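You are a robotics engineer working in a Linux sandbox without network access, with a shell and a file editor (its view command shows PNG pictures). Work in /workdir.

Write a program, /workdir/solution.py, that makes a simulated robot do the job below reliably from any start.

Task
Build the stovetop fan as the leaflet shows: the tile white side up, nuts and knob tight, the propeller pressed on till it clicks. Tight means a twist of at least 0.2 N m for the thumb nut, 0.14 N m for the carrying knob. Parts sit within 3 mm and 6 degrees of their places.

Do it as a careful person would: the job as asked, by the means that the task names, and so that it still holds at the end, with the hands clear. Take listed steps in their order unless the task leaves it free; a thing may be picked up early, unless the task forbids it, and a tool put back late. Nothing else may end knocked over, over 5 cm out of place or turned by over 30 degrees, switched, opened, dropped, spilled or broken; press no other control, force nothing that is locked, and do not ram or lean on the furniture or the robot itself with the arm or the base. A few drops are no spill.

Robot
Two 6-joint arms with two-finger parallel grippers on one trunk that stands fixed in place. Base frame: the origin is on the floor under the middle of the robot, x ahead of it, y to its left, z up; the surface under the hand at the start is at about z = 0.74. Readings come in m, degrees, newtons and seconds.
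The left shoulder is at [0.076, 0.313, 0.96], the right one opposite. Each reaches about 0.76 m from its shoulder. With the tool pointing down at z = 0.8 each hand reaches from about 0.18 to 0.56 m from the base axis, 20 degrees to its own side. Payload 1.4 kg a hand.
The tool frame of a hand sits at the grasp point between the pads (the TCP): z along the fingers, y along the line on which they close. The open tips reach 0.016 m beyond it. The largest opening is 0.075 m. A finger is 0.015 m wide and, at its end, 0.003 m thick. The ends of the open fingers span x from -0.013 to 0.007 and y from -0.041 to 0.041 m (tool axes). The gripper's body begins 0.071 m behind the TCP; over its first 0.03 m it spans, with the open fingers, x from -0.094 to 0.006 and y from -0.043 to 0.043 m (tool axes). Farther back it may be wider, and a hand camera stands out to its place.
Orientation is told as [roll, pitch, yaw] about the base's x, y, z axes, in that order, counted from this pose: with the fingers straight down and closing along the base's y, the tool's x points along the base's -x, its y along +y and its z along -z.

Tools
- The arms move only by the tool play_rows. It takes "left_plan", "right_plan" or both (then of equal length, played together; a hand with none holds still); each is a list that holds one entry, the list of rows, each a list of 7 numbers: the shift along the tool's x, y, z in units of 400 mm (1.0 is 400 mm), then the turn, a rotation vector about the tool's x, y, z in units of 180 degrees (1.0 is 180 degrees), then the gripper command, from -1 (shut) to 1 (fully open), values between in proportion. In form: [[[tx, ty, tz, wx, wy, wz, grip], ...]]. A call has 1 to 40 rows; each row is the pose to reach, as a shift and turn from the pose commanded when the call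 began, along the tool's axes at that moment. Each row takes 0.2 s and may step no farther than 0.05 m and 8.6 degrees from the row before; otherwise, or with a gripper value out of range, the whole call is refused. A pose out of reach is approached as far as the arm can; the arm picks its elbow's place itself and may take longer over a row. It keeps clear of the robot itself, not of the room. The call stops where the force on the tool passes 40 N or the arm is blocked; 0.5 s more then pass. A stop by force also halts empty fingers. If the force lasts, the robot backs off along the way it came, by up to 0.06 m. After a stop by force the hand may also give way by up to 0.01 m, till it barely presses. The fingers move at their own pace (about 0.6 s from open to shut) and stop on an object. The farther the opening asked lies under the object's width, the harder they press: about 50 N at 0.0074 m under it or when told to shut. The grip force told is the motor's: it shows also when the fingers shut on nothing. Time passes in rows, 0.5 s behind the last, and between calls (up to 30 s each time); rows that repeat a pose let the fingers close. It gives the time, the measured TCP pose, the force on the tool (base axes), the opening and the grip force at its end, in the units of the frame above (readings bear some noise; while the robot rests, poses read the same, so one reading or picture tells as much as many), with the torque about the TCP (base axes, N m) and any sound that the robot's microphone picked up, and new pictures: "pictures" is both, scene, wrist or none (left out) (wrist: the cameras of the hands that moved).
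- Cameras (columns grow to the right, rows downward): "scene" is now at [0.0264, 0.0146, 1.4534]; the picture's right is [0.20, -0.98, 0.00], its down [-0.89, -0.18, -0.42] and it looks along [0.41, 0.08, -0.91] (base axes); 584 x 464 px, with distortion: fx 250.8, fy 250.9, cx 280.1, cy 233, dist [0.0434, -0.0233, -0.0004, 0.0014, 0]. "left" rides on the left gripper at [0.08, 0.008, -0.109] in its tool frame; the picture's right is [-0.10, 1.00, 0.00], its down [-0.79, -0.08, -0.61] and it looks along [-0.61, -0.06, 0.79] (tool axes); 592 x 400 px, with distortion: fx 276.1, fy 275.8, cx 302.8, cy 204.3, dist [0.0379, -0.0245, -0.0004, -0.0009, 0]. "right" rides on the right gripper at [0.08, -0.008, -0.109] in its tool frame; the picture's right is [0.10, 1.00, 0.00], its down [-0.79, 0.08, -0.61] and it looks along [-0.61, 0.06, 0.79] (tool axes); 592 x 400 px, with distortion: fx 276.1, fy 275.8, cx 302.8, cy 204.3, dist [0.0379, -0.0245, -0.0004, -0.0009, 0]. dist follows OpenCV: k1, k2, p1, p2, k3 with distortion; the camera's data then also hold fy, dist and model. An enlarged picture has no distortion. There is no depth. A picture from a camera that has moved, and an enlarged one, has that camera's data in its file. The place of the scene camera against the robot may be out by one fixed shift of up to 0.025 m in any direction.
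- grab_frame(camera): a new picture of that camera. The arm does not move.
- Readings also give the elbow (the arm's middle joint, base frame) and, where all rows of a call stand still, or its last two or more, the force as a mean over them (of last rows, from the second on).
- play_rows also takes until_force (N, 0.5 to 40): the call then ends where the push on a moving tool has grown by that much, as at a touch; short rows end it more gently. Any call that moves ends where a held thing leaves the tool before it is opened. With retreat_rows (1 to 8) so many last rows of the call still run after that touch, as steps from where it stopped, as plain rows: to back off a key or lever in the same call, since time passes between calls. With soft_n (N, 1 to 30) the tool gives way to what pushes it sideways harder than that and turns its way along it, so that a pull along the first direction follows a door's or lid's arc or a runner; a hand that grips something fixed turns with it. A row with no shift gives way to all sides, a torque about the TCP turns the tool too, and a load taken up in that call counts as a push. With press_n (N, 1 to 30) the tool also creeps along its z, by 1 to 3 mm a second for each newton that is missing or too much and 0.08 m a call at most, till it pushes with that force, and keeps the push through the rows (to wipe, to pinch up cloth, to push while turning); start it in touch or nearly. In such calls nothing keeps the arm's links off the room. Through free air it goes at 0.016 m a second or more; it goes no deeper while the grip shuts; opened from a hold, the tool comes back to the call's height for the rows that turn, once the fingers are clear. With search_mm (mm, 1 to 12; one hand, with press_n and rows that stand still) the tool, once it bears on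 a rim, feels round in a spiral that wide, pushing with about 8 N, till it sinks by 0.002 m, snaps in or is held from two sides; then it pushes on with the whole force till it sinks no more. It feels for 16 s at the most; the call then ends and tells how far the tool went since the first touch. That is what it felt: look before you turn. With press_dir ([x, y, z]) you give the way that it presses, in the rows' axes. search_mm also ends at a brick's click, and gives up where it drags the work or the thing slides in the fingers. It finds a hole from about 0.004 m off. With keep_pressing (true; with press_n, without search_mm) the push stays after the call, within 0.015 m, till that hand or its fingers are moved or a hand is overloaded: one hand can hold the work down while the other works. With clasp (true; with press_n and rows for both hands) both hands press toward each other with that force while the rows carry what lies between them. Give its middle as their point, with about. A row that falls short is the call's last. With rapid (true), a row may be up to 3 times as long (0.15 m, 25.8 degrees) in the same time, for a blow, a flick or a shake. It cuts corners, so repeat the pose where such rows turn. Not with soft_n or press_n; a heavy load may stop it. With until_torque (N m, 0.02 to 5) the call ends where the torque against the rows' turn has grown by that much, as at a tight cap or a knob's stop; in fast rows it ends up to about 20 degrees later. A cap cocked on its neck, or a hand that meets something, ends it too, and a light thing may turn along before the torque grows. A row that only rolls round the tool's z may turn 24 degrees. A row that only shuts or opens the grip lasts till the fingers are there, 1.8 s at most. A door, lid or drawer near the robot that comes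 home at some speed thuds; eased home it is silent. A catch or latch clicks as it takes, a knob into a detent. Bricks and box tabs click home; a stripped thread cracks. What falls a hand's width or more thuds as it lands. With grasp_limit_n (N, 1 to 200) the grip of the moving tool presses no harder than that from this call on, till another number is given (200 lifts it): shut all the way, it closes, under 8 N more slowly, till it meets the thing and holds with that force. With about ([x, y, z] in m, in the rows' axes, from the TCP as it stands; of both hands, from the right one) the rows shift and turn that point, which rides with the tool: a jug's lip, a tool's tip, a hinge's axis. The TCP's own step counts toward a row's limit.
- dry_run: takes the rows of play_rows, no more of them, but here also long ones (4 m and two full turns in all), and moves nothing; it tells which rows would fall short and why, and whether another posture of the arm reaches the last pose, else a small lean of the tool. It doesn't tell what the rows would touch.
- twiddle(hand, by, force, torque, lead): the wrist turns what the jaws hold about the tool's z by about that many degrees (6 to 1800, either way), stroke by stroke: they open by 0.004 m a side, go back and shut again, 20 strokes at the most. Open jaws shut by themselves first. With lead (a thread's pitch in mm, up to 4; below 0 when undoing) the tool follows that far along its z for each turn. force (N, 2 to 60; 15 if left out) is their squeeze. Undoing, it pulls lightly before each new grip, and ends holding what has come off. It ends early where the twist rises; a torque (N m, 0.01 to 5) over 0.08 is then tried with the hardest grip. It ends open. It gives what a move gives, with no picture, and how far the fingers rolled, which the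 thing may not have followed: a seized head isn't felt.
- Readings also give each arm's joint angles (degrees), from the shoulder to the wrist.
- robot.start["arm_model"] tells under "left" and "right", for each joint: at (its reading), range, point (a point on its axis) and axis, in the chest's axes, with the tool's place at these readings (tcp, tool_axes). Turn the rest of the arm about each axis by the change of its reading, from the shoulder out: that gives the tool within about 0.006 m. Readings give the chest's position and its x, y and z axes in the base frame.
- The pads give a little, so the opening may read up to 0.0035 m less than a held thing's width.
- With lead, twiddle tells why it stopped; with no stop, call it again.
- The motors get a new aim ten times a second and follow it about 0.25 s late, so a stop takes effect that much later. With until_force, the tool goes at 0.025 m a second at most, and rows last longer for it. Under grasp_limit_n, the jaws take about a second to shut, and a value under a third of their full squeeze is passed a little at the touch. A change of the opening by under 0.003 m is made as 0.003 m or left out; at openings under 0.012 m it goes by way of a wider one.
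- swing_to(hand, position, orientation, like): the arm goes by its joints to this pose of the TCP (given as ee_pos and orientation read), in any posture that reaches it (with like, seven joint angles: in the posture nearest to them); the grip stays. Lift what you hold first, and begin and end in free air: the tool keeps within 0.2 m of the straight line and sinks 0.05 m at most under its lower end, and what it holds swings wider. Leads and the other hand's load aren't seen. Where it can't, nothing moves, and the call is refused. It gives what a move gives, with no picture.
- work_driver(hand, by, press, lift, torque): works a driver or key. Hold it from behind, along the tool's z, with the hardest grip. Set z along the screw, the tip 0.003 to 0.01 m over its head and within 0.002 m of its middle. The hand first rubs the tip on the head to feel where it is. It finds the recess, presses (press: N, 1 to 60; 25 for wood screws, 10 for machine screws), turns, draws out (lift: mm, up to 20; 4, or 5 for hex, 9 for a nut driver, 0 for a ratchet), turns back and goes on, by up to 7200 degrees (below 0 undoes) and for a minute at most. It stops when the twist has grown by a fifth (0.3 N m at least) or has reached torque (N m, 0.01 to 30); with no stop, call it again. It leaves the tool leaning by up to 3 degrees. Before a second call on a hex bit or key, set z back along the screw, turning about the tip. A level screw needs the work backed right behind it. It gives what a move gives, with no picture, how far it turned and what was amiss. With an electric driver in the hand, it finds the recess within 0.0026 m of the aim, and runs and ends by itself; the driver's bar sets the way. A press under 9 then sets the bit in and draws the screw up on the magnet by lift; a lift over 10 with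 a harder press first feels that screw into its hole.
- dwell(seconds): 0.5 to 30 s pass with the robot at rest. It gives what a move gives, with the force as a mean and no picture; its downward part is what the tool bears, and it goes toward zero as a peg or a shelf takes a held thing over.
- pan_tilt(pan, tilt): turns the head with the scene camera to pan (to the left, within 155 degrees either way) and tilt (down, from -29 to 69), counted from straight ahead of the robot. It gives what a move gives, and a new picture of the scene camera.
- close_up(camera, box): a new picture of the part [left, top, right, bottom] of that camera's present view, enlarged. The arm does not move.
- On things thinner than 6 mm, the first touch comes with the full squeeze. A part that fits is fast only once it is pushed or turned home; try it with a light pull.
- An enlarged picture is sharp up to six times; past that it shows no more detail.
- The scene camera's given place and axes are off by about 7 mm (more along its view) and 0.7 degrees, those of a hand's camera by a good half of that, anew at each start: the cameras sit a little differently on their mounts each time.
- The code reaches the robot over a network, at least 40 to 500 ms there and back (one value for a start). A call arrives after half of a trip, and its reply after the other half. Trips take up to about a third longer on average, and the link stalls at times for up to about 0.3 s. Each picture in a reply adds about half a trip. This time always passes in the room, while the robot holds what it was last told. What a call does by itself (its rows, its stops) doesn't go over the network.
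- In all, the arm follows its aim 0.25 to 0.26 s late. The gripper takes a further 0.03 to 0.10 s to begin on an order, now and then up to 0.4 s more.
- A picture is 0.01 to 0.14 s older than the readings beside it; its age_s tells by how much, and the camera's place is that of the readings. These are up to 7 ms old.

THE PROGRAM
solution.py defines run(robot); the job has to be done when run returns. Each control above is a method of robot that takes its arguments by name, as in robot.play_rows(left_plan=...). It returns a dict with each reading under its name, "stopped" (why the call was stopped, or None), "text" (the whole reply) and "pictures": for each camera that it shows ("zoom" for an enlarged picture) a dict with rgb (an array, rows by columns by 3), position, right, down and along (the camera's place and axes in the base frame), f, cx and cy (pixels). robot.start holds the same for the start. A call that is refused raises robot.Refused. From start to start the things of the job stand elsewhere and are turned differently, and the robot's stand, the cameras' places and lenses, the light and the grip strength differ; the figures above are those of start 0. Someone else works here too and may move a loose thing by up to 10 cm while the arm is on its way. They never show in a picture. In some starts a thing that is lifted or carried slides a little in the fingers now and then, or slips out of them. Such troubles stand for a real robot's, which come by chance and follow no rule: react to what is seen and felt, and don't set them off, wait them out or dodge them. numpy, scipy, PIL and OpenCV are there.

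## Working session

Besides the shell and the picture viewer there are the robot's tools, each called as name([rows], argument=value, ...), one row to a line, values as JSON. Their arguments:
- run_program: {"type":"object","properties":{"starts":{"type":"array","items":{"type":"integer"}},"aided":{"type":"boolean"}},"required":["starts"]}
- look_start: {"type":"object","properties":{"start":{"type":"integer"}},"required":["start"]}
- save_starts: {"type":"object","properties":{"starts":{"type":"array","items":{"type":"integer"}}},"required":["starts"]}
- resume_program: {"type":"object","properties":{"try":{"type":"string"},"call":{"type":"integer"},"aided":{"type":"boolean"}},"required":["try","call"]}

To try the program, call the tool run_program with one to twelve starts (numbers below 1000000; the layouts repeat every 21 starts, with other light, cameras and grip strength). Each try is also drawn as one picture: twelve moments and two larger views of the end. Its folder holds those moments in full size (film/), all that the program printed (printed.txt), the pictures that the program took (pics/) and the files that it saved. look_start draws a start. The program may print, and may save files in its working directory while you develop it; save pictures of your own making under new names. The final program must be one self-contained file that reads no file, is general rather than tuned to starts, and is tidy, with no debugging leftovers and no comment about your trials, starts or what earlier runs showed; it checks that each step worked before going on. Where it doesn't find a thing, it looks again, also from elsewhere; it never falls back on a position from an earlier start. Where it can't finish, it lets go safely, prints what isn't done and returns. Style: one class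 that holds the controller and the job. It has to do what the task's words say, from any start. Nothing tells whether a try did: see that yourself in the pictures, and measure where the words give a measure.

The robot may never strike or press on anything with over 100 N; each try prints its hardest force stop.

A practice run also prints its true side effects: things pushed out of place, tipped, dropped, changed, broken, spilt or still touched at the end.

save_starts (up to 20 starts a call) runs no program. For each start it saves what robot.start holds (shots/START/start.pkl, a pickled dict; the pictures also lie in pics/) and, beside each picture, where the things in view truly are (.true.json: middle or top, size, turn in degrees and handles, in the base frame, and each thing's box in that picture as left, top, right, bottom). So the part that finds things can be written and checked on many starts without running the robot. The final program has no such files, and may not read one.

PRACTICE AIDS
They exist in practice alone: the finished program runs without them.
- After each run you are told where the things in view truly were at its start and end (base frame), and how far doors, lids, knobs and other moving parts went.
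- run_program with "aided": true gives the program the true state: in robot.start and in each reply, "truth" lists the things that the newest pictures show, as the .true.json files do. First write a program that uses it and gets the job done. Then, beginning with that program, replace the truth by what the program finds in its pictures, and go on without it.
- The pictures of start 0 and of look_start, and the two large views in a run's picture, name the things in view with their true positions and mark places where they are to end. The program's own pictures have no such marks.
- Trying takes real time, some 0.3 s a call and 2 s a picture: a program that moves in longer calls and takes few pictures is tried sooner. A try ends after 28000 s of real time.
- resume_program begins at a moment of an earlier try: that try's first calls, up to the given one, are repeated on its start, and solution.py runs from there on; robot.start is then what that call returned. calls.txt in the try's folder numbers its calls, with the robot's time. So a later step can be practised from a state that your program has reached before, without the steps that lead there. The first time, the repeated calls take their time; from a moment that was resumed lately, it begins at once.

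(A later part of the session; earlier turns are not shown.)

```bash
cd /workdir; sed -n 1185,1235p runs/074_start37/log.txt | cut -c1-230; echo; sed -n 1775,1805p runs/071_start6/log.txt | cut -c1-230; sed -n 1455,1472p runs/074_start37/calls.txt; echo; sed -n 200,240p runs/078_start37/log.txt | cut -c1-200
```

```text
[1437 2393s]   fit propeller q=0.63 at [367.08 -19.23 875.2 ] yaw -3.6 tilt 88.4 d [-1.09  0.71  0.25 -0.13 -0.49  0.05]
[1437 2393s] WATCH propeller [ 0.81 -0.42  4.2 ] tilt [5.  1.6] yaw 25.0 q 0.65 fan [375.9  41.7 736.7] [-0.3 -0.1]
[1438 2397s]     mv r propeller d [ 0.9  0.   0.   0.   0.9 -2.4] err [-0.52 -0.12  0.03  0.07 -0.19  0.44] mm [ 1.4 -2.6  0.5] F [ 0.2 -2.2 -0.9] sag [0.  0.3 0.2 0.1 0.7 0.2]
[1439 2397s]   fit propeller q=0.66 at [369.79 -17.92 875.14] yaw -2.8 tilt 87.9 d [ 0.04  0.03 -0.05 -0.11  0.01 -0.05]
[1441 2397s]   fit fan q=0.78 at [374.57  35.95 743.39] yaw -7.1 tilt 1.2 d [ 0.23  0.71  0.06 -0.02  0.01  0.58]
[1443 2397s]   fit fan q=0.66 at [375.39  41.4  739.18] yaw -7.2 tilt 0.4 d [ 0.36  0.63 -0.05 -0.03  0.01  0.55]
[1443 2397s]   fit propeller q=0.64 at [368.55 -18.53 874.82] yaw -3.4 tilt 87.9 d [-1.23  0.23  0.68 -0.23 -0.52  0.12]
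[1443 2397s] WATCH propeller [ 0.9  -0.6   3.63] tilt [4.4 2. ] yaw 27.1 q 0.66 fan [376.2  42.4 737. ] [-0.5 -0.2]
[1443 2397s] BRACE
[1446 2412s]     mv l  d [ -59.6   34.8  -20.4    9.9  -98.3 -122.4] err [ 0.02 -0.4   0.28 -0.56  0.92  0.76] mm [ 0.5  1.4 -0.9] F [-0.8  0.3 -0.2] sag [ 0.   0.2  0.2 -0.2  0.2  0.2]
[1448 2412s]   fit fan q=0.62 at [375.45  39.6  738.53] yaw -7.8 tilt 0.2 d [ 0.42  3.83 -4.78  1.06  0.17 -0.71]
[1448 2412s]   fit fan q=0.62 at [375.43  39.78 738.54] yaw -7.9 tilt 0.2 d [ 0.37  3.9  -4.85 -0.1   0.21 -0.79]
[1449 2418s]     mv l  d [  6.5  -0.8   3.1 -16.    1.4  15. ] err [-0.25 -0.24 -0.56  0.84 -0.63 -0.91] mm [1.9 0.1 4.6] F [1.7 0.1 0.3] sag [ 0.   0.2  0.2 -0.2  0.2  0.2]
[1451 2418s]   fit fan q=0.64 at [375.55  39.04 739.  ] yaw -8.4 tilt 0.2 d [ 0.22 -0.72  0.46  0.19 -0.05 -0.48]
[1452 2420s]     mv l  d [0.7 0.  0.  0.  1.8 1.6] err [-0.19 -0.01  0.01  0.26 -0.43 -0.66] mm [-0.   0.6  0.8] F [-0.9  1.1 -0.1] sag [ 0.   0.2  0.2 -0.2  0.2  0.2]
[1454 2420s]   fit fan q=0.62 at [375.65  39.13 739.12] yaw -8.4 tilt 0.2 d [ 0.09  0.11  0.12 -0.04  0.01 -0.02]
[1456 2425s] SQUEEZE 4 None [ 0.3 -2.4 -0.6] [-0.4  2.9  0.5] [-38.8   3.  106.4]
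[1457 2428s] SQUEEZE 8 None [ 0.1 -5.7  1.1] [-1.4  4.4 -0.5] [-37.8   3.1 104.8]
[1458 2430s] SQUEEZE 12 None [-0.7 -7.  -0.7] [1.  7.6 0.3] [-36.8   3.4 102.9]
[1459 2433s] SQUEEZE 16 None [ -0.9 -10.5  -1.5] [ 1.9 12.3 -0.3] [-35.9   3.3 100.5]
[1460 2436s] SQUEEZE 20 None [ -2.  -14.4  -1.1] [ 2.7 15.   0.9] [-35.1   3.4  99.4]
[1461 2438s] SQUEEZE 24 None [ -3.3 -16.3  -1.2] [ 0.3 17.1 -1.3] [-34.6   4.   97.9]
[1462 2441s] ODD play_rows {'heard': 'snap'}
[1462 2441s] SQUEEZE 28 snap [ -3.2 -21.4  -2. ] [ 2.3 21.5 -0.4] [-33.9   3.1  96.2]
[1463 2444s] SQUEEZE 14.0 None [-2.  -9.7 -1.1] [ 2.1 10.1 -0.8] [-35.9   3.2  99.5]
[1464 2446s] SQUEEZE 0 None [-0.4  1.   0.9] [-0.6 -3.7  0.3] [-39.3   2.6 105.8]
[1466 2448s] ODD play_rows {'heard': 'pop'}
[1469 2453s]     mv r  d [-7.4 -5.8  2.8  8.9 -6.8 -6.6] err [ 0.25 -0.37  0.62 -1.24  0.25  0.52] mm [-1.5  0.8  1.9] F [-0.5  0.1  0.7] sag [ 0.3  0.3 -0.3  0.3  0.4  0.4]
[1470 2456s]     mv l  d [ -6.1   0.6  -6.   20.7  -1.3 -16.4] err [ 0.05 -0.16  0.43  0.1   0.5  -0.16] mm [-2.2  0.9 -1.9] F [-2.8 -1.  -0.5] sag [ 0.1  0.2  0.3 -0.2  0.4  0.2]
[1471 2463s]     mv l  d [-69.7 -35.3   8.9  20.7  68.9  85.1] err [-0.44 -0.7  -0.39  0.44 -0.67 -0.6 ] mm [-0.1  0.1  4.1] F [ 0.2 -0.9  0.1] sag [-0.2 -0.2  0.1  0.   0.1 -0.1]
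[1473 2463s]   fit fan q=0.49 at [376.92  42.75 736.26] yaw -7.5 tilt 0.5 d [ 0.74  3.76 -2.86  0.37  0.03  0.92]
[1474 2470s]     mv r  d [ 27.2 -25.  -24.3  83.7  66.1  50.5] err [-0.41  0.95  0.61 -0.61 -0.63 -0.84] mm [-0.4 -1.6 -7.1] F [ 1.  -0.2 -0.8] sag [ 0.3  0.8 -0.  -0.   0.4  0.4]
[1477 2471s]   fit fan q=0.56 at [376.06  41.06 736.71] yaw -6.9 tilt 0.2 d [-0.64 -1.78  0.46 -0.45 -0.02  0.58]
[1477 2471s]   fit fan q=0.56 at [376.06  41.06 736.7 ] yaw -6.9 tilt 0.2 d [-0.64 -1.79  0.44 -0.04  0.17  0.58]
[1477 2471s]   fit propeller q=0.23 at [  0.3  -57.73 137.19] yaw -2.3 tilt 91.2 d [-0.48 -1.34  0.4   0.35 -1.88 -0.46]
[1477 2471s]   fit propeller q=0.61 at [  0.01 -57.5  137.55] yaw -169.1 tilt 91.9 d [-1.02 -0.26  0.16 -0.02 -1.89 30.14]
[1477 2471s] MEASURE propeller [-0.58 -0.88  0.16  0.7  -1.87 72.14]
[1478 2471s] TRUE the propeller [0.366, 0.023, 0.791] -8.0 therm 1,-58,15 y151 t0 | tile -1,-0,79 y-90 t0 | block 1,-3,134 y0 t0 | motor 1,-48,138 y0 t92 | space -60,-1,79 y-155 t0 | space 60,-1,79 y100 t0 | nut -60,-1,98 y148 t0 
[1478 2471s] checkpoint s12
[1478 2471s] STEP 13 the last check of the nuts cpu 244
[1478 2471s] RETIGHTEN
[1480 2481s]     mv r  d [  5.5  45.6 -69.5  37.1 -10.8 -33.7] err [-0.45  0.19 -0.93  0.58 -0.03  0.09] mm [ 3.1 -1.7  2.8] F [-2.4 -2.1 -1.4] sag [ 0.3  0.9 -0.5  0.3  0.4  0.4]
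[1482 2481s]   fit fan q=0.71 at [374.27  39.64 739.17] yaw -7.1 tilt 0.8 d [-1.62 -1.63  2.46 -0.71  0.01 -0.24]
[1482 2481s]   fit fan q=0.71 at [374.27  39.64 739.18] yaw -7.1 tilt 0.8 d [-1.61 -1.63  2.47 -0.75  0.18 -0.24]
[1483 2486s]     mv r  d [  0.8  -0.1  11.5 -10.7   0.5   0.3] err [-0.56 -0.36  0.78 -0.46 -0.4  -0.17] mm [ 1.6 -3.2 -0.8] F [ 1.1 -0.4 -0.1] sag [ 0.3  0.9 -0.5  0.3  0.4  0.4]
[1485 2486s]   fit fan q=0.73 at [375.58  42.92 739.01] yaw -6.9 tilt 0.5 d [ 0.89  3.42 -0.12  1.2  -0.42  0.21]
[1486 2488s]     mv r  d [ 0.   0.   0.   0.  -1.5 -1.3] err [-0.18 -0.11  0.15 -0.06 -0.14 -0.15] mm [ 0.6 -0.9  0.2] F [1.7 2.2 0.2] sag [ 0.3  0.9 -0.5  0.3  0.4  0.4]
[1488 2488s]   fit fan q=0.73 at [374.93  40.   739.  ] yaw -6.7 tilt 0.2 d [-0.29 -2.98  0.02 -0.48  0.42  0.22]
[1490 2497s]     mv r  d [  2.6 -11.3  17.9 -11.6  13.1  39.1] err [-1.12 -0.41  0.45  0.89  0.04 -1.63] mm [  3.1 -10.6   0. ] F [ 1.4 -2.4  0.1] sag [ 0.3  0.9 -0.5  0.3  0.4  0.4]
[1493 2502s]     mv r  d [ 0.  -1.1 -9.9 11.   0.   0. ] err [-0.16 -0.73  0.94 -0.41 -0.15 -0.15] mm [-1.  -2.2  0.6] F [-1.1 -0.8 -1.5] sag [ 0.2  0.9 -0.2  0.1  0.3  0.3]
[1495 2502s]   fit fan q=0.66 at [348.69   6.76 739.31] yaw -45.1 tilt 0.9 d [ 3.3  -0.65  0.31 -0.87  0.21 -1.37]

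[1868 3065s] BRACE
[1871 3081s]     mv l  d [-55.   22.8  16.8 -68.2 -96.1 -63.6] err [ 0.19  0.86  0.25 -0.9   0.58  0.43] mm [-0.5 -0.4 -4.6] F [-0.3 -0.5 -0.9] sag [ 0.1  0.8  0.3 -0.7  0.1  0.1]
[1873 3081s]   fit fan q=0.59 at [351.18  13.94 740.74] yaw 3.7 tilt 0.6 d [ 1.46  0.05 -1.45 -0.07 -0.8  -0.04]
[1873 3081s]   fit fan q=0.59 at [351.18  13.93 740.75] yaw 3.7 tilt 0.7 d [ 1.45  0.03 -1.46 -0.5  -0.42 -0.04]
[1874 3086s]     mv l  d [  7.1   3.1  -1.7 -10.    6.1   7.8] err [-0.15  0.2  -0.53  0.22 -0.3   0.03] mm [ 2.  -0.2  0.8] F [ 0.2 -0.7 -1.3] sag [ 0.1  0.8  0.3 -0.7  0.1  0.1]
[1876 3086s]   fit fan q=0.62 at [350.62  13.46 741.21] yaw 3.7 tilt 0.7 d [-0.58 -0.44  0.46  0.04 -0.04  0.  ]
[1877 3089s]     mv l  d [ 0.   0.   0.   0.5 -0.8 -0.5] err [-0.17  0.14  0.15 -0.09  0.39  0.21] mm [ 0.8  1.3 -1.6] F [-0.5  0.   0.3] sag [ 0.1  0.8  0.3 -0.7  0.1  0.1]
[1879 3089s]   fit fan q=0.61 at [350.72  13.53 741.08] yaw 3.8 tilt 0.7 d [ 0.1   0.07 -0.13 -0.06  0.06  0.08]
[1881 3095s] SQUEEZE 4 None [-1.6 -3.  -0.5] [-0.4  0.8  1.1] [-19.9   3.2 114.4]
[1882 3097s] SQUEEZE 8 None [ 2.3 -7.2 -0.1] [-0.9  4.4  0.7] [-19.2   4.2 112.3]
[1883 3100s] SQUEEZE 12 None [-0.1 -7.1  0. ] [-1.6  7.9  1.2] [-18.9   4.3 111.1]
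[1884 3103s] SQUEEZE 16 None [ 1.1 -9.6  0. ] [-2.3 10.8  0.3] [-17.7   4.8 108.5]
[1885 3106s] SQUEEZE 20 None [  0.1 -13.8  -0.6] [-2.7 16.2  1. ] [-17.6   5.7 106.1]
[1886 3108s] SQUEEZE 24 None [ -2.1 -16.9   0.2] [-2.5 19.   0.8] [-17.4   6.3 103.9]
[1887 3111s] ODD play_rows {'heard': 'snap'}
[1887 3111s] SQUEEZE 28 snap [ -0.3 -19.1  -0.4] [-3.2 22.2 -1. ] [-16.8   6.4 103.1]
[1888 3114s] SQUEEZE 14.0 None [  0.  -10.1  -0.3] [-2.5 10.6 -0.5] [-19.1   4.3 106.8]
[1889 3117s] SQUEEZE 0 None [ 2.7 -0.2  0.9] [-0.8  0.2  2.9] [-21.    1.9 112.4]
[1891 3119s] ODD play_rows {'heard': 'pop'}
[1894 3124s]     mv r  d [ -5.8   4.2  -8.4  20.8   2.1 -17.5] err [ 0.07  0.36 -0.72  0.18 -0.18  0.16] mm [2.3 1.  0.5] F [ 0.9 -0.4 -0.3] sag [ 0.1  0.2 -0.   0.2  0.2  0.1]
[1895 3127s]     mv l  d [-7.3 -5.4  1.5 12.2 -6.5 -9. ] err [ 0.09 -0.45 -0.03  0.16  0.13 -0.02] mm [ 0.4 -0.5  2. ] F [0.  0.4 0.9] sag [ 0.1  0.6  0.3 -0.6  0.2  0.1]
[1896 3134s]     mv l  d [-73.  -27.3 -26.6 102.6  71.1  30.6] err [-0.25 -1.6   0.5   0.27 -0.29 -0.23] mm [-1.9 -2.7  3.4] F [-0.6 -1.6 -0.1] sag [-0.  -0.2  0.5 -0.5  0.   0. ]
[1898 3134s]   fit fan q=0.29 at [353.1   18.59 739.1 ] yaw 0.9 tilt 2.9 d [ 2.69  4.9  -1.96  0.06 -2.39 -2.91]
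[1898 3134s]   fit fan q=0.64 at [340.23  12.55 735.69] yaw 4.2 tilt 1.4 d [-10.53  -0.28  -5.39  -0.27   1.41   0.39]
[1899 3144s]     mv r  d [ 30.5 -53.6  42.7 -48.1  70.   95.4] err [-0.52  0.64 -0.28  0.05 -0.91 -0.86] mm [ 1.   0.1 -1.4] F [ 1.2 -0.6 -0.3] sag [ 0.1  0.5 -0.2  0.3  0.2  0.1]
[1901 3144s]   fit fan q=0.30 at [344.95   9.39 739.1 ] yaw -0.5 tilt 1.7 d [ 4.38 -3.51  3.5  -1.34 -1.92 -4.75]
[1901 3144s]   fit fan q=0.68 at [351.87  16.55 739.6 ] yaw 3.1 tilt 0.4 d [11.9   3.14  3.91  0.43  0.15 -1.1 ]
[1901 3144s]   fit propeller q=0.54 at [ -0.06 -56.07 137.52] yaw -180.0 tilt 91.8 d [-0.31  1.12 -0.92 -1.8   0.16  0.5 ]
[1901 3144s]   fit propeller q=0.54 at [ -0.12 -56.06 137.52] yaw 13.5 tilt 91.8 d [ 0.56  1.   -0.93 -0.6   1.8  48.48]
[1901 3144s] MEASURE propeller [-0.25  1.12 -0.93 -1.3   1.58 90.48]
[1902 3144s] TRUE the propeller [0.352, -0.009, 0.791] 3.0 therm -0,-58,15 y151 t0 | tile -1,-0,79 y-89 t0 | block -1,-2,134 y0 t0 | motor -0,-47,138 y0 t92 | space -61,-1,79 y-49 t0 | space 59,0,79 y-36 t0 | nut -60,-0,98 y154 t0
1455 2422.2 s play_rows
1456 2424.8 s play_rows
1457 2427.5 s play_rows
1458 2430.2 s play_rows
1459 2432.9 s play_rows
1460 2435.6 s play_rows
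1461 2438.2 s play_rows
1462 2440.9 s play_rows
1463 2443.6 s play_rows
1464 2446.2 s play_rows
1465 2447.1 s play_rows
1466 2448.2 s play_rows
1467 2449.0 s play_rows
1468 2450.3 s play_rows
1469 2452.6 s play_rows
1470 2455.6 s play_rows
1471 2462.8 s play_rows
1472 2462.9 s close_up

[1530 2577s] SQUEEZE 14 None [ -5.9 -12.6   1.7] [ 2.5 11.   0.8] [-34.8   3.3  99.2]
[1531 2579s] SQUEEZE 0 None [-4.  -2.   3.9] [-0.9 -0.9  0.8] [-37.5   2.4 103.9]
[1533 2580s] TRIAL eased True [-37.7   2.4 103.5 169.   13.8  43.5]
[1534 2582s] TRIAL opened 6 True [-37.7   2.2 103.5 169.1  13.7  43.5]
[1537 2586s] SQUEEZE -4 None [-1.3  2.5  1.9] [-0.7 -3.1  1.6] [-38.9   1.6 105.5]
[1538 2589s] SQUEEZE -6 None [-1.1  4.9  1.8] [-2.1 -4.7  0.3] [-39.9   1.9 106.1]
[1539 2592s] SQUEEZE -8 None [-0.9  4.8  2. ] [-2.7 -6.8  0.9] [-40.5   1.7 106.5]
[1540 2594s] SQUEEZE -10 None [0.2 7.6 1.2] [-3.8 -8.7  0.2] [-41.1   1.5 106.8]
[1541 2597s] SQUEEZE -12 None [-0.2  8.9  2.6] [ -0.2 -10.4   1.2] [-41.3   1.5 107.4]
[1542 2600s] SQUEEZE -14 None [-0.9 10.6  2.8] [ -0.9 -11.1   1.1] [-41.7   1.4 107.6]
[1543 2602s] SQUEEZE -16 None [ 0.5 12.2  1.7] [ -2.7 -13.4   1.4] [-42.    1.2 108.2]
[1544 2605s] SQUEEZE -18 None [ 0.3 14.9  3.6] [ -2.6 -15.2   1. ] [-42.3   0.8 108.7]
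[1545 2608s] SQUEEZE -20 None [ 0.2 17.   2.1] [ -3.2 -18.1   0.6] [-42.7   0.8 109.2]
[1546 2610s] SQUEEZE -22 None [ 0.8 18.6  4.2] [ -4.7 -20.3   1.5] [-43.4   0.9 109.8]
[1547 2613s] ODD play_rows {'heard': 'pop'}
[1547 2613s] SQUEEZE -24 pop [-0.7  0.1  1.1] [-1.7 -3.8  4.7] [-35.5 -26.4 176.8]
[1548 2616s] SQUEEZE 0 None [-0.5 -2.1  0.3] [-0.6  3.2  3. ] [-31.6  -5.8 123.6]
[1549 2616s] TRIAL pulled 24 False 20.299999999999997 [-31.6  -5.8 123.6 171.6   8.8  49.8]
[1549 2616s] CLICK_HOME propeller
[1550 2619s] SQUEEZE 4 None [-2.9 -1.8  1.1] [1.8 4.5 1.7] [-31.2  -4.4 121.7]
[1551 2621s] SQUEEZE 8 None [-2.7 -3.7  0.3] [ 2.2  5.9 -0.4] [-30.5  -5.  116.1]
[1552 2624s] SQUEEZE 12 None [-3.1 -7.5  2.1] [ 1.   9.4 -0.8] [-29.8  -4.2 115.2]
[1553 2627s] SQUEEZE 16 None [ -4.4 -12.6   0.5] [ 0.  10.5  0.5] [-29.7  -3.9 113.4]
[1554 2629s] SQUEEZE 20 None [ -3.8 -13.7   0.9] [ 1.2 15.2 -0.6] [-29.   -3.2 112.7]
[1555 2632s] SQUEEZE 24 None [ -4.8 -17.1  -0.3] [ 3.5 19.9 -0.2] [-27.7  -3.1 111.9]
[1556 2635s] SQUEEZE 28 None [ -4.7 -20.8  -0.9] [ 5.  24.5  2.2] [-27.   -3.2 110.6]
[1557 2637s] SQUEEZE 32 None [ -4.8 -22.9  -1.7] [ 5.3 23.1  0.3] [-22.   -2.  107.1]
[1558 2640s] SQUEEZE 36 None [ -6.6 -23.3  -1. ] [ 5.3 21.7 -1.5] [-15.9  -1.4  92.8]
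[1559 2643s] SQUEEZE 40 None [ -7.5 -26.4  -2.6] [ 4.6 26.7 -0.6] [-15.6  -1.4  91.7]
[1560 2645s] SQUEEZE 44 None [ -8.5 -28.2  -2.6] [ 4.  28.9  0.4] [-15.5  -1.1  90.8]
[1561 2648s] SQUEEZE 48 None [-10.4 -31.9  -2.7] [ 3.3 27.2 -3.4] [-15.5  -0.3  89.7]
[1562 2651s] SQUEEZE 52 None [ -9.8 -33.6  -4. ] [ 6.9 35.2  1.8] [-14.8  -0.9  88.6]
[1563 2652s] play_rows {} -> stops so far: 1 | stopped in row 4 (left hand): the arm was blocked; the commanded pose is now the measured one
[1563 2652s] SQUEEZE 56 None [-0.1 -2.9  0.1] [ 1.5  3.  -2.9] [-18.3  -3.   97.5]
[1564 2655s] SQUEEZE 28.0 None [ -5.9 -16.5  -1.8] [ 3.2 18.3 -0.6] [-15.   -2.1  93.8]
[1565 2657s] SQUEEZE 0 None [-1.2  0.3  1.1] [ 1.2 -4.3 -0.6] [-22.8  -2.1 105.1]
[1565 2657s] setback: the propeller does not click @ finish/fit/press_on/trial/click_home
[1569 2663s]     mv l  d [-3.  -2.2 -4.6 14.3 -0.9 -8. ] err [ 0.6  -0.64  0.65 -0.84 -0.6   0.54] mm [-3.7 -4.2  3. ] F [-2.1 -1.  -0.7] sag [0.1 0.3 0.  0.2 0.2 0.2]
[1571 2667s]     mv r  d [-3.5 -7.9  0.6 10.5 -3.1 -3.5] err [ 0.57  0.35 -0.48 -1.81  0.04  0.84] mm [2.7 4.6 3.9] F [-1.1 -0.4  0.1] sag [ 0.1 -0.2  1.3 -0.7  0.3  0.2]
[1572 2674s]     mv l  d [-74.9 -33.7   9.8  28.2  70.3  76.7] err [ 0.67  0.08  0.7  -0.73 -0.88 -0.1 ] mm [ 4.2 -2.8 -3.3] F [-0.8 -0.7 -0.3] sag [0.1 0.3 0.  0.2 0.2 0.2]
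[1572 2674s] ANCHOR
```

```bash
cd /workdir; cat src/k_motion.py src/n_fitting.py
```

```text
SEEN = .45    # the share of a part's edges that must be found
SITE = standing(345, 20, -45)    # the fan is built here, facing the right arm
ABEAM = standing(375, 40, -8)    # and turned between the arms for the propeller
SPOTS = np.array([(x, y) for x in range(260, 541, 40) for y in range(-480, 481, 40)
                  if 270 < np.hypot(x - 60, abs(y) - 300) < 545], float)    # where parts may be put down
IN_REACH = np.hypot(MAP_POINTS[..., 0] - 60, np.abs(MAP_POINTS[..., 1]) - 300) < 800
DOUBTS = np.r_[np.tile([1.5, 1.5, 1.5, 2.5, 2.5, 4], 2), 15, 15, 15, .5, .5, .5]
FAN_ROOM = moved(union(solid(rectangle(-85, 85, -97, 60), 0, 115), solid(square(45), 0, 210)), SITE)["solids"]
PROPELLER_ROOM = solid(circle(81), -1, 16)    # all that its blades may sweep
THREAD, PITCH = 6.0, 1.0    # how far over its seat a nut or the knob meets the thread, and how far a turn takes it
SWEEP_STEP = 5
RESISTING = .21    # N m: above the twist that the wrist reads on a free thread
PRESS = 12.0    # N: what keeps the fan from turning on the table
TILTS = (0, 10, 20, 30, 35, 40, 45, 50, 55, 60, 70)
MISHAPS = (ArithmeticError, LookupError, TypeError, ValueError, cv2.error)    # what an odd picture may lead to


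def descent(sweep):
    """How far one stroke along these poses takes a part down its thread."""
    return SWEEP_STEP * (len(sweep) - 1) / 360 * PITCH


class Setback(Exception):
    """A move or a look did not work out."""


class FanBuilder:
    """Holds the controller and the job."""

    def __init__(self, robot):
        self.robot = robot
        self.random, self.setbacks = np.random.default_rng(0), 0
        self.latched = False    # the propeller's catch snaps as it takes and pops as it gives
        self.arms = {side: SimpleNamespace(side=side, offsets=np.zeros(6), opening=OPEN, load=None, looks=1,
                                           sag=np.zeros(6), bare_sag=np.zeros(6), moves=np.full(6, 2),
                                           strain=np.zeros(6), adrift=False) for side in SIDES}
        self.front, self.rear = self.arms["right"], self.arms["left"]
        self.note(robot.start)
        self.cameras = {name: make_picture(raw) for name, raw in robot.start["pictures"].items()}
        for side, arm in self.arms.items():
            arm.aim = arm.q
            arm.mount = arm.told_mount = inv(arm.read) @ self.cameras[side]["pose"]
        self.head_error, self.head_doubt = np.eye(4), 20
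        self.head = SimpleNamespace(side="scene")
        self.views, self.places, self.seats, self.screwed, self.viewers = [], [], {}, [], []
        self.fallen, self.handled = set(), None    # names: of the parts that may have fallen, of the last one taken
        self.parts = [SimpleNamespace(name=name, kind=kind, shape=kind.shape, pose=None, hand=None, fitted=False,
                                      height=THREAD, twist=0)
                      for name, kind in KINDS.items() for _ in range(2 if name in ("spacer", "nut") else 1)]
        self.foot, _, self.block, *_ = self.parts
        self.clutter, self.ground = [np.array([[0, 0, 1, -TABLE - 120]])], None

    # ------------------------------------------------------------ moving

    def call(self, tool, **arguments):
        reply = getattr(self.robot, tool)(**arguments)
        self.note(reply)
        return reply

    def note(self, reply):
        sounds = reply.get("heard") or ""
        self.latched = (self.latched or "snap" in sounds) and "pop" not in sounds
        for side, arm in self.arms.items():
            if side + "_ee_pos" in reply:
                arm.read = read_pose(reply, side)
                arm.q, arm.angles = inverse(side, arm.read), reply[side + "_joint angles"]
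                arm.width, arm.torque = reply[side + "_width"] * 1000, np.array(reply[side + "_wrist_torque"])

    def tool(self, arm, q=None):
        """Where the tool truly is at these joint readings."""
        q = arm.q if q is None else q
        return forward(arm.side, q + arm.offsets)

    def joints(self, arm, pose):
        """The joint readings at which the tool is truly at this pose."""
        return inverse(arm.side, pose) - arm.offsets

    def rows(self, arm, aims, openings):
        back, units = inv(forward(arm.side, arm.aim)), np.repeat([400, 180], 3)
        return [[*map(float, to_twist(back @ forward(arm.side, aim)) / units), opening / OPEN * 2 - 1]
                for aim, opening in zip(aims, openings)]

    def send(self, arm, aims, openings=None):
        """Commands these joint angles, one set a row. Gives the reason if the arm fell short of them;
        its command is then adrift, that is, only roughly known."""
        openings = [arm.opening] * len(aims) if openings is None else openings
        for k in range(0, len(aims), 40):
            reply = self.call("play_rows", **{arm.side + "_plan": [self.rows(arm, aims[k:k + 40], openings[k:k + 40])]})
            arm.aim, arm.opening = aims[k:k + 40][-1], openings[k:k + 40][-1]
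            if any("out of reach" in name for name in reply):
                arm.aim, arm.adrift = arm.q, True
                self.anchor(arm)
                return "out of reach"
            if reply["stopped"]:
                arm.aim, arm.adrift = arm.q, True
                return reply["stopped"]
        return None

    def insist(self, arm, aims, openings=None):
        reason = self.send(arm, aims, openings)
        if reason:
            raise Setback(f"the {arm.side} arm was stopped: {reason}")

    def give(self, arm, q, point):
        """By how many degrees the joints give way to a newton along each of the base's axes at a point of the tool."""
        shifts = self.tool(arm, q)[:3, :3] @ jacobian(arm.side, q + arm.offsets, point)[:3]
        return np.degrees(shifts.T) / 1000 / STIFFNESS[:, None]

    def allowance(self, arm, q):
        """How far beyond q the joints must aim, for their sag, their load and the push that they are to give."""
        part = arm.load
        if part is None or not part.kind.weight:
            return arm.strain - arm.sag
        return arm.strain - arm.sag + self.give(arm, q, apply(part.in_hand, part.kind.middle)) @ Z * part.kind.weight

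    def lead(self, arm, path, pace, last=None, aim=None):
        """The aims that take the joints along a path in spite of their friction and sag."""
        def steps(a, b, share):
            twist = to_twist(inv(forward(arm.side, a)) @ forward(arm.side, b))
            size = max(np.linalg.norm(twist[:3]) / 40, np.linalg.norm(twist[3:]) / 7, np.abs(b - a).max() / 6)
            return int(size / share) + 1

        last, aims = (arm.q, [arm.aim]) if last is None else (last, [aim])
        for q in path:
            ahead = play(q) * np.sign(q - last) * (np.abs(q - last) > .02) + self.allowance(arm, q)
            for aim in within_limits(np.linspace(last, q, steps(last, q, pace) + 1)[1:] + ahead):
                aims += list(np.linspace(aims[-1], aim, steps(aims[-1], aim, 1) + 1)[1:])
            last = q
        return aims[1:]

    def follow(self, arm, path, pace=.7, free=True):
        """Moves along a path of joint angles. What a move in free air ends off tells the sag."""
        start, before, aims = arm.q, [arm.q, *path][-2], self.lead(arm, path, pace)
        self.insist(arm, aims + [aims[-1]] * 2 + [within_limits(path[-1] + self.allowance(arm, path[-1]))])
        if free and not arm.adrift and joint_margin(path[-1]) > 2 and path[-1][2] > 55:
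            telling = (np.abs(path[-1] - before) > .2) | (np.abs(path[-1] - start) < .02)
            arm.moves = np.minimum(arm.moves, 1 if np.abs(path[-1] - start).max() > 25 else 2) + telling
            arm.sag = np.clip(arm.sag + (arm.q - path[-1]) * telling / np.maximum(arm.moves, 1), -3.5, 3.5)

    def line(self, arm, start, goal):
        twist = to_twist(inv(start) @ goal)
        count = int(max(np.linalg.norm(twist[:3]) / 15, np.linalg.norm(twist[3:]) / 8)) + 1
        return [self.joints(arm, blend(start, goal, (k + 1) / count)) for k in range(count)]

    def slide(self, arm, goal, pace=.4, free=True):
        """Moves the tool along a straight line."""
        self.follow(arm, self.line(arm, self.tool(arm), goal), pace, free)

    def nudge(self, arm, goal, point, weights, free=True, scatter=SCATTER):
        """A small correction with those joints that do more good than their scatter does harm. The
        weights tell how much shifts and turns at that point of the tool matter, in the base's axes."""
        now = self.tool(arm) @ shift(*point)
        axes = weights @ np.kron(np.eye(2), now[:3, :3])
        error = axes @ to_twist(inv(now) @ goal @ shift(*point))
        effect = axes @ jacobian(arm.side, arm.q + arm.offsets, point)
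        choices = []
        for used in list(map(np.array, itertools.product((False, True), repeat=6)))[1:]:
            step = np.linalg.lstsq(effect * used, error, rcond=None)[0] * used
            choices.append((np.sum((error - effect @ step) ** 2) + np.sum((effect * used * scatter) ** 2), step))
        self.follow(arm, [arm.q + min(choices, key=lambda choice: choice[0])[1]], .4, free)

    def bear(self, arm, force, point):
        """From its next move on, the arm aims beyond its path so as to push with that force at a point of its tool."""
        arm.strain = self.give(arm, arm.q, point) @ force

    def grip(self, arm, opening):
        self.send(arm, [arm.aim], [opening])

    def ease(self, arm):
        """Takes the strain off the arm."""
        arm.strain = np.zeros(6)
        self.send(arm, self.lead(arm, [arm.q], 1))

    def let_go(self, arm, opening):
        self.ease(arm)
        self.grip(arm, opening)

    def obstacles(self, without=(), margin=0, more=()):
        """The table and, grown by the margin, what stands on it."""
        solids = [*TRUNK["solids"], *self.clutter, *more]
        for part in self.parts:
            if part.pose is not None and part.hand is None and not any(part is other for other in without):
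                solids += [planes @ inv(part.pose) for planes in part.shape["solids"]]
        return pack([TABLE_TOP] + [planes - [0, 0, 0, margin] for planes in solids])

    def other(self, arm):
        return self.rear if arm is self.front else self.front

    def balls(self, arm):
        balls = gripper_balls(max(arm.width, arm.opening))
        return balls if arm.load is None else np.r_[balls, part_balls(arm.load.shape, arm.load.in_hand)]

    def room(self, arm):
        """A function that tells how much room the arm would have at given joint angles."""
        other, balls, obstacles = self.other(arm), self.balls(arm), self.obstacles()
        others = arm_balls(other.side, other.q + other.offsets, self.balls(other))

        def room_at(q):
            placed = arm_balls(arm.side, q + arm.offsets, balls)
            return min(clearance(placed, obstacles), gap(placed, others) - 45)

        return room_at

    def route(self, arm, start, goal):
        """Joint angles by way of which the arm gets from start to goal without touching anything."""
        room = self.room(arm)
        ends = [(end, room(end) - 2) for end in (start, goal)]

        def is_free(path, spare):
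            for a, b in zip(path, path[1:]):
                for q in np.linspace(a, b, int(np.abs(b - a).max() / 2.5) + 2):
                    if room(q) < min(spare, *(least + spare / 50 * np.abs(q - end).max() for end, least in ends)):
                        return False
            return True

        for attempt in range(400):
            vias = []
            for end in (start, goal):
                up, back = self.random.random(2) * min(250, 6 * attempt) * (.3 if attempt % 3 == 2 else 1)
                tool = forward(arm.side, end)
                inward = unit((shoulder(arm.side) - tool[:3, 3]) * [1, 1, 0])
                aside = self.random.normal(0, np.clip(attempt - 30, 0, 50), 3)
                vias.append(within_limits(inverse(arm.side, shift(*Z * up + inward * back / 2 + aside) @ tool)))
            if attempt > 60 and attempt % 2:
                vias.insert(1, within_limits(np.mean(vias, 0) + self.random.normal(0, 20, 6)))
            fold = np.array([0, -.5, 1, -.5, 0, 0]) * (attempt < 200)    # draws the hand toward the shoulder
            vias = [within_limits(via + fold * max(0, BENT - via[2])) for via in vias if attempt]
            if is_free([start, *vias, goal], np.interp(attempt, (80, 300), (22, 3))):
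                return [*vias, goal]
        raise Setback(f"the {arm.side} arm finds no free way")

    def travel(self, arm, goal):
        """Moves to a pose in free air, round all that is in the way."""
        q = self.joints(arm, goal)
        self.follow(arm, self.route(arm, arm.q, q), .5 if arm.load else .8)
        if arm.adrift:
            self.anchor(arm)
            self.follow(arm, [q], .5)

    def anchor(self, arm):
        """In free air: commands the arm's aim as a whole pose, so that its command is known again."""
        pose = forward(arm.side, arm.aim)
        orientation = Rotation.from_matrix((pose @ DOWN)[:3, :3]).as_euler("xyz", degrees=True)
        try:
            reply = self.call("swing_to", hand=arm.side, position=(pose[:3, 3] / 1000).tolist(),
                              orientation=orientation.tolist(), like=list(arm.angles))
            arm.adrift = bool(reply["stopped"])
        except self.robot.Refused:
            pass

    def park(self, arm):
        sign = SIDES[arm.side]
        goal = shift(170, 490 * sign, 950) @ pointing(60 * sign, 10)
        if np.abs(self.joints(arm, goal) - arm.q).max() > 8:
            self.travel(arm, goal)
    # ------------------------------------------------------------ fitting parts to the fan

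    def look_at_fan(self, arm, point, reach=4, margin=36):
        """Finds the fan with the hand's camera, most exactly round this point of it."""
        fan = self.foot
        pictures = [self.zoom(arm.side, apply(fan.pose, fan.shape["point"]), reach + 3),
                    self.zoom(arm.side, apply(fan.pose, [point]), margin)]
        stiffness, blockers = leeway([20, 20, 5, 1, 1, 5]), self.blockers([fan])
        pose, quality = fit_pose(fan.shape, fan.pose, pictures, stiffness, blockers, min(reach, 4), upright(fan.pose))
        if quality < SEEN or reach > 4:
            guesses = [upright(fan.pose) @ turn(Z, yaw) for yaw in range(-9, 10, 3)]
            pose, quality = search_pose(fan.shape, guesses, pictures, stiffness, blockers, 20)
        if quality < SEEN:
            raise Setback("the fan does not show")
        fan.pose = pose
        return pictures[1]

    def watch(self, arm, seat, reach=4):
        """Looks at the fan and at the held part. Gives the part's pose as seen from its seat."""
        part = arm.load
        point = apply(inv(self.foot.pose) @ self.tool(arm) @ part.in_hand, part.kind.middle * [1, 1, 0])
        if self.viewers:
            self.inspect(arm)
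            self.watch_across(arm, point, reach)
        else:
            self.inspect(arm, self.look_at_fan(arm, point, reach))
        if angle_between((part.hold @ part.in_hand)[:3, 2], Z) > 14:
            raise Setback(f"the {part.name} has turned between the fingers")
        return inv(self.foot.pose @ seat) @ self.tool(arm) @ part.in_hand

    def post(self, viewer, point, swings, tilts, nearest):
        """Sets a hand's camera where it sees the fan round this point from the side."""
        for swing, tilt in itertools.product(swings, tilts):
            tool = self.viewpoint(viewer, apply(self.foot.pose, point), swing, tilt, nearest)
            if tool is not None:
                self.visit(viewer, tool)
                return self.enlist(viewer, point)
        raise Setback(f"the {viewer.side} camera finds no place to watch from")

    def enlist(self, viewer, point):
        """Has that camera watch from now on; each has a pose of its own for the fan."""
        believed = self.foot.pose
        self.look_at_fan(viewer, point, 15)
        viewer.fan, self.foot.pose = self.foot.pose, believed
        self.viewers.append(viewer)

    def watch_across(self, arm, point, reach):
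        """The held part hides the fan from its own hand, so other cameras look at both."""
        fan, part = self.foot, arm.load
        held, believed, pictures = self.tool(arm) @ part.in_hand, fan.pose, []
        for viewer in self.viewers:
            fan.pose = viewer.fan
            picture = self.look_at_fan(viewer, point, 2, 85 if part is self.block else 55)
            viewer.fan, fan.pose = fan.pose, believed
            pictures.append(dict(picture, pose=believed @ inv(viewer.fan) @ picture["pose"]))
        known = (pictures, leeway([8, 8, 8, 2, 2, 2]), self.blockers([part]))
        pose, quality = fit_pose(part.shape, held, *known)
        if quality < SEEN + .1 or reach > 4:
            pose, quality = search_pose(part.shape, [held], *known, 15)
        if quality < SEEN:
            raise Setback(f"the {part.name} does not show at the fan")
        fan.pose = held @ inv(pose) @ believed

    def hand_for(self, arm, seat):
        """The tool's pose that has the held part at this place on the fan; a round part keeps its turn."""
        part, goal = arm.load, self.foot.pose @ seat
        yaw = heading((inv(goal) @ self.tool(arm) @ part.in_hand)[:3, 0])
        return goal @ turn(Z, yaw - wrap(yaw, part.kind.period or 1e-3)) @ inv(part.in_hand)

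    def stroke(self, arm):
        """How the held part's underside moves for a degree of the shoulder, which alone lowers it most surely."""
        point = arm.load.in_hand[:3, 3]
        return self.tool(arm)[:3, :3] @ jacobian(arm.side, arm.q + arm.offsets, point)[:3, 1]

    def line_up(self, arm, entry, exact):
        """Brings the held part just over the entry, so that a stroke of the shoulder takes it in."""
        for attempt in range(16):
            self.watch(arm, entry)
            slope = self.stroke(arm) / self.stroke(arm)[2]
            goal, point = shift(*slope * 4) @ self.hand_for(arm, entry), arm.load.in_hand[:3, 3]
            weights = np.diag([1, 1, .2, .5, .5, arm.load.kind.size / 100 if arm.load.kind.period else .05])
            weights[:2, 2] = -slope[:2]
            now = self.tool(arm) @ shift(*point)
            error = weights @ np.kron(np.eye(2), now[:3, :3]) @ to_twist(inv(now) @ goal @ shift(*point))
            if np.hypot(*error[:2]) < exact * (1 + attempt / 10) and np.abs(error[2:]).max() < .55 + attempt / 30:
                return
            self.nudge(arm, goal, point, weights)
        raise Setback(f"the {arm.load.name} does not come to rest over its place")

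    def sink(self, arm, entry, depth):
        """Lowers the held part by the shoulder, aiming a little beyond that depth. Gives where it got to."""
        height = (inv(self.foot.pose @ entry) @ self.tool(arm) @ arm.load.in_hand)[2, 3]
        self.follow(arm, [arm.q + np.eye(6)[1] * (height + depth + 4) / -self.stroke(arm)[2]], .1, False)
        return self.watch(arm, entry)[:3, 3]

    def descend(self, arm, entry, depth, exact):
        """Lines the held part up over the entry and lowers it. Gives where it got to."""
        self.slide(arm, shift(z=8) @ self.hand_for(arm, entry))
        self.line_up(arm, entry, exact)
        return self.sink(arm, entry, depth)

    def enter(self, arm, seat, rise, depth, exact):
        """Lowers the held part till it is that deep in what guides it to its seat. Each try goes to the
        likeliest spot that has not been touched yet; the camera is least sure along its view."""
        along = unit((inv(self.foot.pose @ seat) @ self.camera(arm.side)["pose"])[:3, 2] * [1, 1, 0])
        spots = np.array([(x, y, 0) for x, y in itertools.product(np.arange(-15, 16) / 5, repeat=2)])
        ahead, aside = spots @ along + arm.load.kind.nearer, spots @ np.cross(Z, along)
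        odds = np.exp(-.5 * ((ahead / .9) ** 2 + (aside / .35) ** 2))
        for _ in range(12):
            aim = spots[np.argmax(odds)]
            reached = aim + self.descend(arm, seat @ shift(*aim + rise * Z), depth, exact)
            if reached[2] < -.6 * depth:
                return
            odds *= 1 - .9 * np.exp(-.5 * np.sum((spots - reached)[:, :2] ** 2, 1) / .45 ** 2)
        raise Setback(f"the {arm.load.name} does not go in")

    def lean_in(self, part, seat, rise, tilts, angle, level, nook=None):
        """For a seat that fits too closely for a straight drop: the part goes in cocked by the angle, with
        its near edge or corner first. That is drawn into the nook there, aiming at this level over the
        seat, and the part drops flat when it is let go."""
        arm, half = self.bring(part, seat, rise, tilts), part.kind.width / 2
        nook = np.sign(apply(inv(self.foot.pose), shoulder(arm.side))) * [1, 1, 0] if nook is None else nook

        def cocked(off, up):
            edge = seat @ shift(*nook * (half - off) + Z * up)
            return edge @ turn(unit(np.cross(Z, nook)), angle) @ shift(*-nook * half)

        self.watch(arm, seat, 15)
        self.descend(arm, cocked(2.5, rise), rise, .9)
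        for pull in (4, 5, 7, 9, 11, 13):
            before = self.watch(arm, seat)[:3, 3] * nook
            self.slide(arm, self.hand_for(arm, cocked(-pull, level)), .15, False)
            after = self.watch(arm, seat)[:3, 3] * nook
            if after[:2].min() >= 0 and np.max(after - before) < .5:
                break
        self.release(arm, part.kind.width + 10)
        self.withdraw(arm)
        return arm

    def slot_in(self, part, seat, rise, tilts):
        """For a pocket on a wall: the part slides down that wall under a light push, lower edge first."""
        arm, entry = self.bring(part, seat, rise, tilts), seat @ shift(z=rise) @ turn(X, 4)
        back = unit(apply(inv(self.foot.pose @ seat), shoulder(arm.side)) * [1, 1, 0])
        self.watch(arm, seat, 15)
        for _ in range(8):
            self.slide(arm, self.hand_for(arm, shift(*2.5 * back + 9 * Z) @ entry))
            self.line_up(arm, shift(*1.5 * back + 3 * Z) @ entry, 1.2)
            goal, point = self.tool(arm), part.in_hand[:3, 3]
            self.bear(arm, 2.3 * self.foot.pose[:3, 1], point)
            for _ in range(6):
                self.nudge(arm, goal, point, np.diag([1, 1, .3, 1, 1, 1]), False)
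                aside = self.watch(arm, entry)[0, 3]
                goal = shift(*-aside * self.foot.pose[:3, 0]) @ self.tool(arm)
                if abs(aside) < .3:
                    break
            depth = -self.sink(arm, entry, 6)[2]
            self.ease(arm)
            if depth > 4:
                return self.settle(arm, seat, 2)
        raise Setback(f"the {part.name} does not go in")

    def settle(self, arm, seat, slack):
        """Lowers the held part in its guide till it is within the slack of its seat, and lets it go."""
        for _ in range(4):
            if self.watch(arm, seat)[2, 3] < slack:
                break
            self.slide(arm, shift(z=-2) @ self.hand_for(arm, seat), .15, False)
        self.release(arm, arm.load.kind.width + 10)
        self.withdraw(arm)
        return arm

    def is_in_view(self, part, seat, eye):
        """Whether the fan leaves most of a part at this place in sight."""
        points = apply(seat, part.shape["point"][::4])
        return hidden(points, apply(inv(self.foot.pose), eye), self.foot.shape["solids"], -.5).mean() < .3

    def bring(self, part, seat, rise, tilts, sides=SIDES, spare=6):
        """Fetches the part and holds it over its seat, in a way that has room there and lets the camera see it."""
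        entry = seat @ shift(z=rise + 4)
        ways = [way for way in self.ways(part, tilts, sides) if self.is_in_view(
            part, entry, (self.foot.pose @ entry @ grasp(part.kind, way) @ self.arms[way.side].mount)[:3, 3])]
        wanted = {way._replace(azimuth=(way.azimuth - yaw) % 360): yaw
                  for way in self.usable(part, self.foot.pose @ seat, ways, spare, opening=part.kind.width + 8)[::-1]
                  for yaw in range(0, 360, part.kind.period or part.kind.azimuths.step)}
        if not wanted:
            raise Setback(f"there is no room to bring the {part.name} to its place")
        way = self.fetch(part, list(wanted))
        arm = part.hand
        self.travel(arm, self.foot.pose @ seat @ shift(z=rise + 25) @ turn(Z, wanted[way]) @ inv(part.in_hand))
        return arm

    def insert(self, part, seat, rise, tilts, sides=SIDES, slack=1):
        """Lowers the part over its studs and lets it go on its seat."""
        arm = self.bring(part, seat, rise, tilts, sides)
        if part is self.block:
            self.post(self.other(arm), apply(seat, [0, 0, rise + 14]), (0, -20, 20), (30, 20, 10), 230)
        self.watch(arm, seat, 15)
        self.enter(arm, seat, rise, min(rise, 5), .35)
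        self.settle(arm, seat, slack)
        if self.viewers:
            self.park(arm)
            arm = self.viewers.pop()
            self.foot.pose = arm.fan
        return arm

    def measure(self, arm, part, seat):
        """The pose of a part on the fan as seen from its seat, or None if it is not there. It is looked
        at from two sides; an arm, if given, is at one of them already."""
        fan, point, views = self.foot, apply(seat, part.kind.middle), []
        stands = itertools.product((arm or self.front, self.other(arm or self.front)), (0, -50, 50), (30, 10))
        for viewer, swing, tilt in [(arm, None, None)] * (arm is not None) + list(stands):
            tool = self.tool(arm) if swing is None else self.viewpoint(viewer, apply(fan.pose, point), swing, tilt, 170)
            if tool is None or not self.is_in_view(part, seat, (tool @ viewer.mount)[:3, 3]):
                continue
            eye = apply(inv(fan.pose) @ tool, viewer.mount[:3, 3])
            if any(angle_between(eye - point, view["pose"][:3, 3] - point) < 35 for view in views):
                continue
            if swing is not None:
                if viewer is not arm:
                    self.park(self.other(viewer))
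                self.visit(viewer, tool)
            picture = self.look_at_fan(viewer, point, 4 if swing is None else 15, part.kind.size / 2 + 16)
            views.append(dict(picture, pose=inv(fan.pose) @ picture["pose"]))
            if len(views) == 2:
                break
        known = (views, leeway([3, 3, 3, 3, 3, 3]), fan.shape["solids"])
        pose, quality = fit_pose(part.shape, seat, *known)
        if views and quality < SEEN + .15:
            guesses = [seat @ turn(Z, yaw) for yaw in range(0, part.kind.period % 360 or 1, 6)]
            pose, quality = max((pose, quality), search_pose(part.shape, guesses, *known, 8), key=lambda fit: fit[1])
        return inv(seat) @ pose if quality > SEEN + .05 else None

    def is_home(self, part, error, travel=0):
        """Whether a part that was seen this far off its seat sits in it, and in its catch if it has one."""
        return error is not None and is_seated(part.kind, error, travel) and (self.latched or part.name != "propeller")

    def confirm(self, arm, part, seat):
        """Checks that the part sits in its place; gives that place, with the turn that the part has in it."""
        yaw = heading((inv(self.foot.pose @ seat) @ part.pose)[:3, 0])
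        seat = seat @ turn(Z, yaw - wrap(yaw, part.kind.period if part.kind.keyed else 1e-3))
        error = self.measure(arm, part, seat)
        if not self.is_home(part, error):
            raise Setback(f"the {part.name} does not sit in its place")
        return seat @ standing(*to_twist(error)[[0, 1, 5]] / 2, 0)
```

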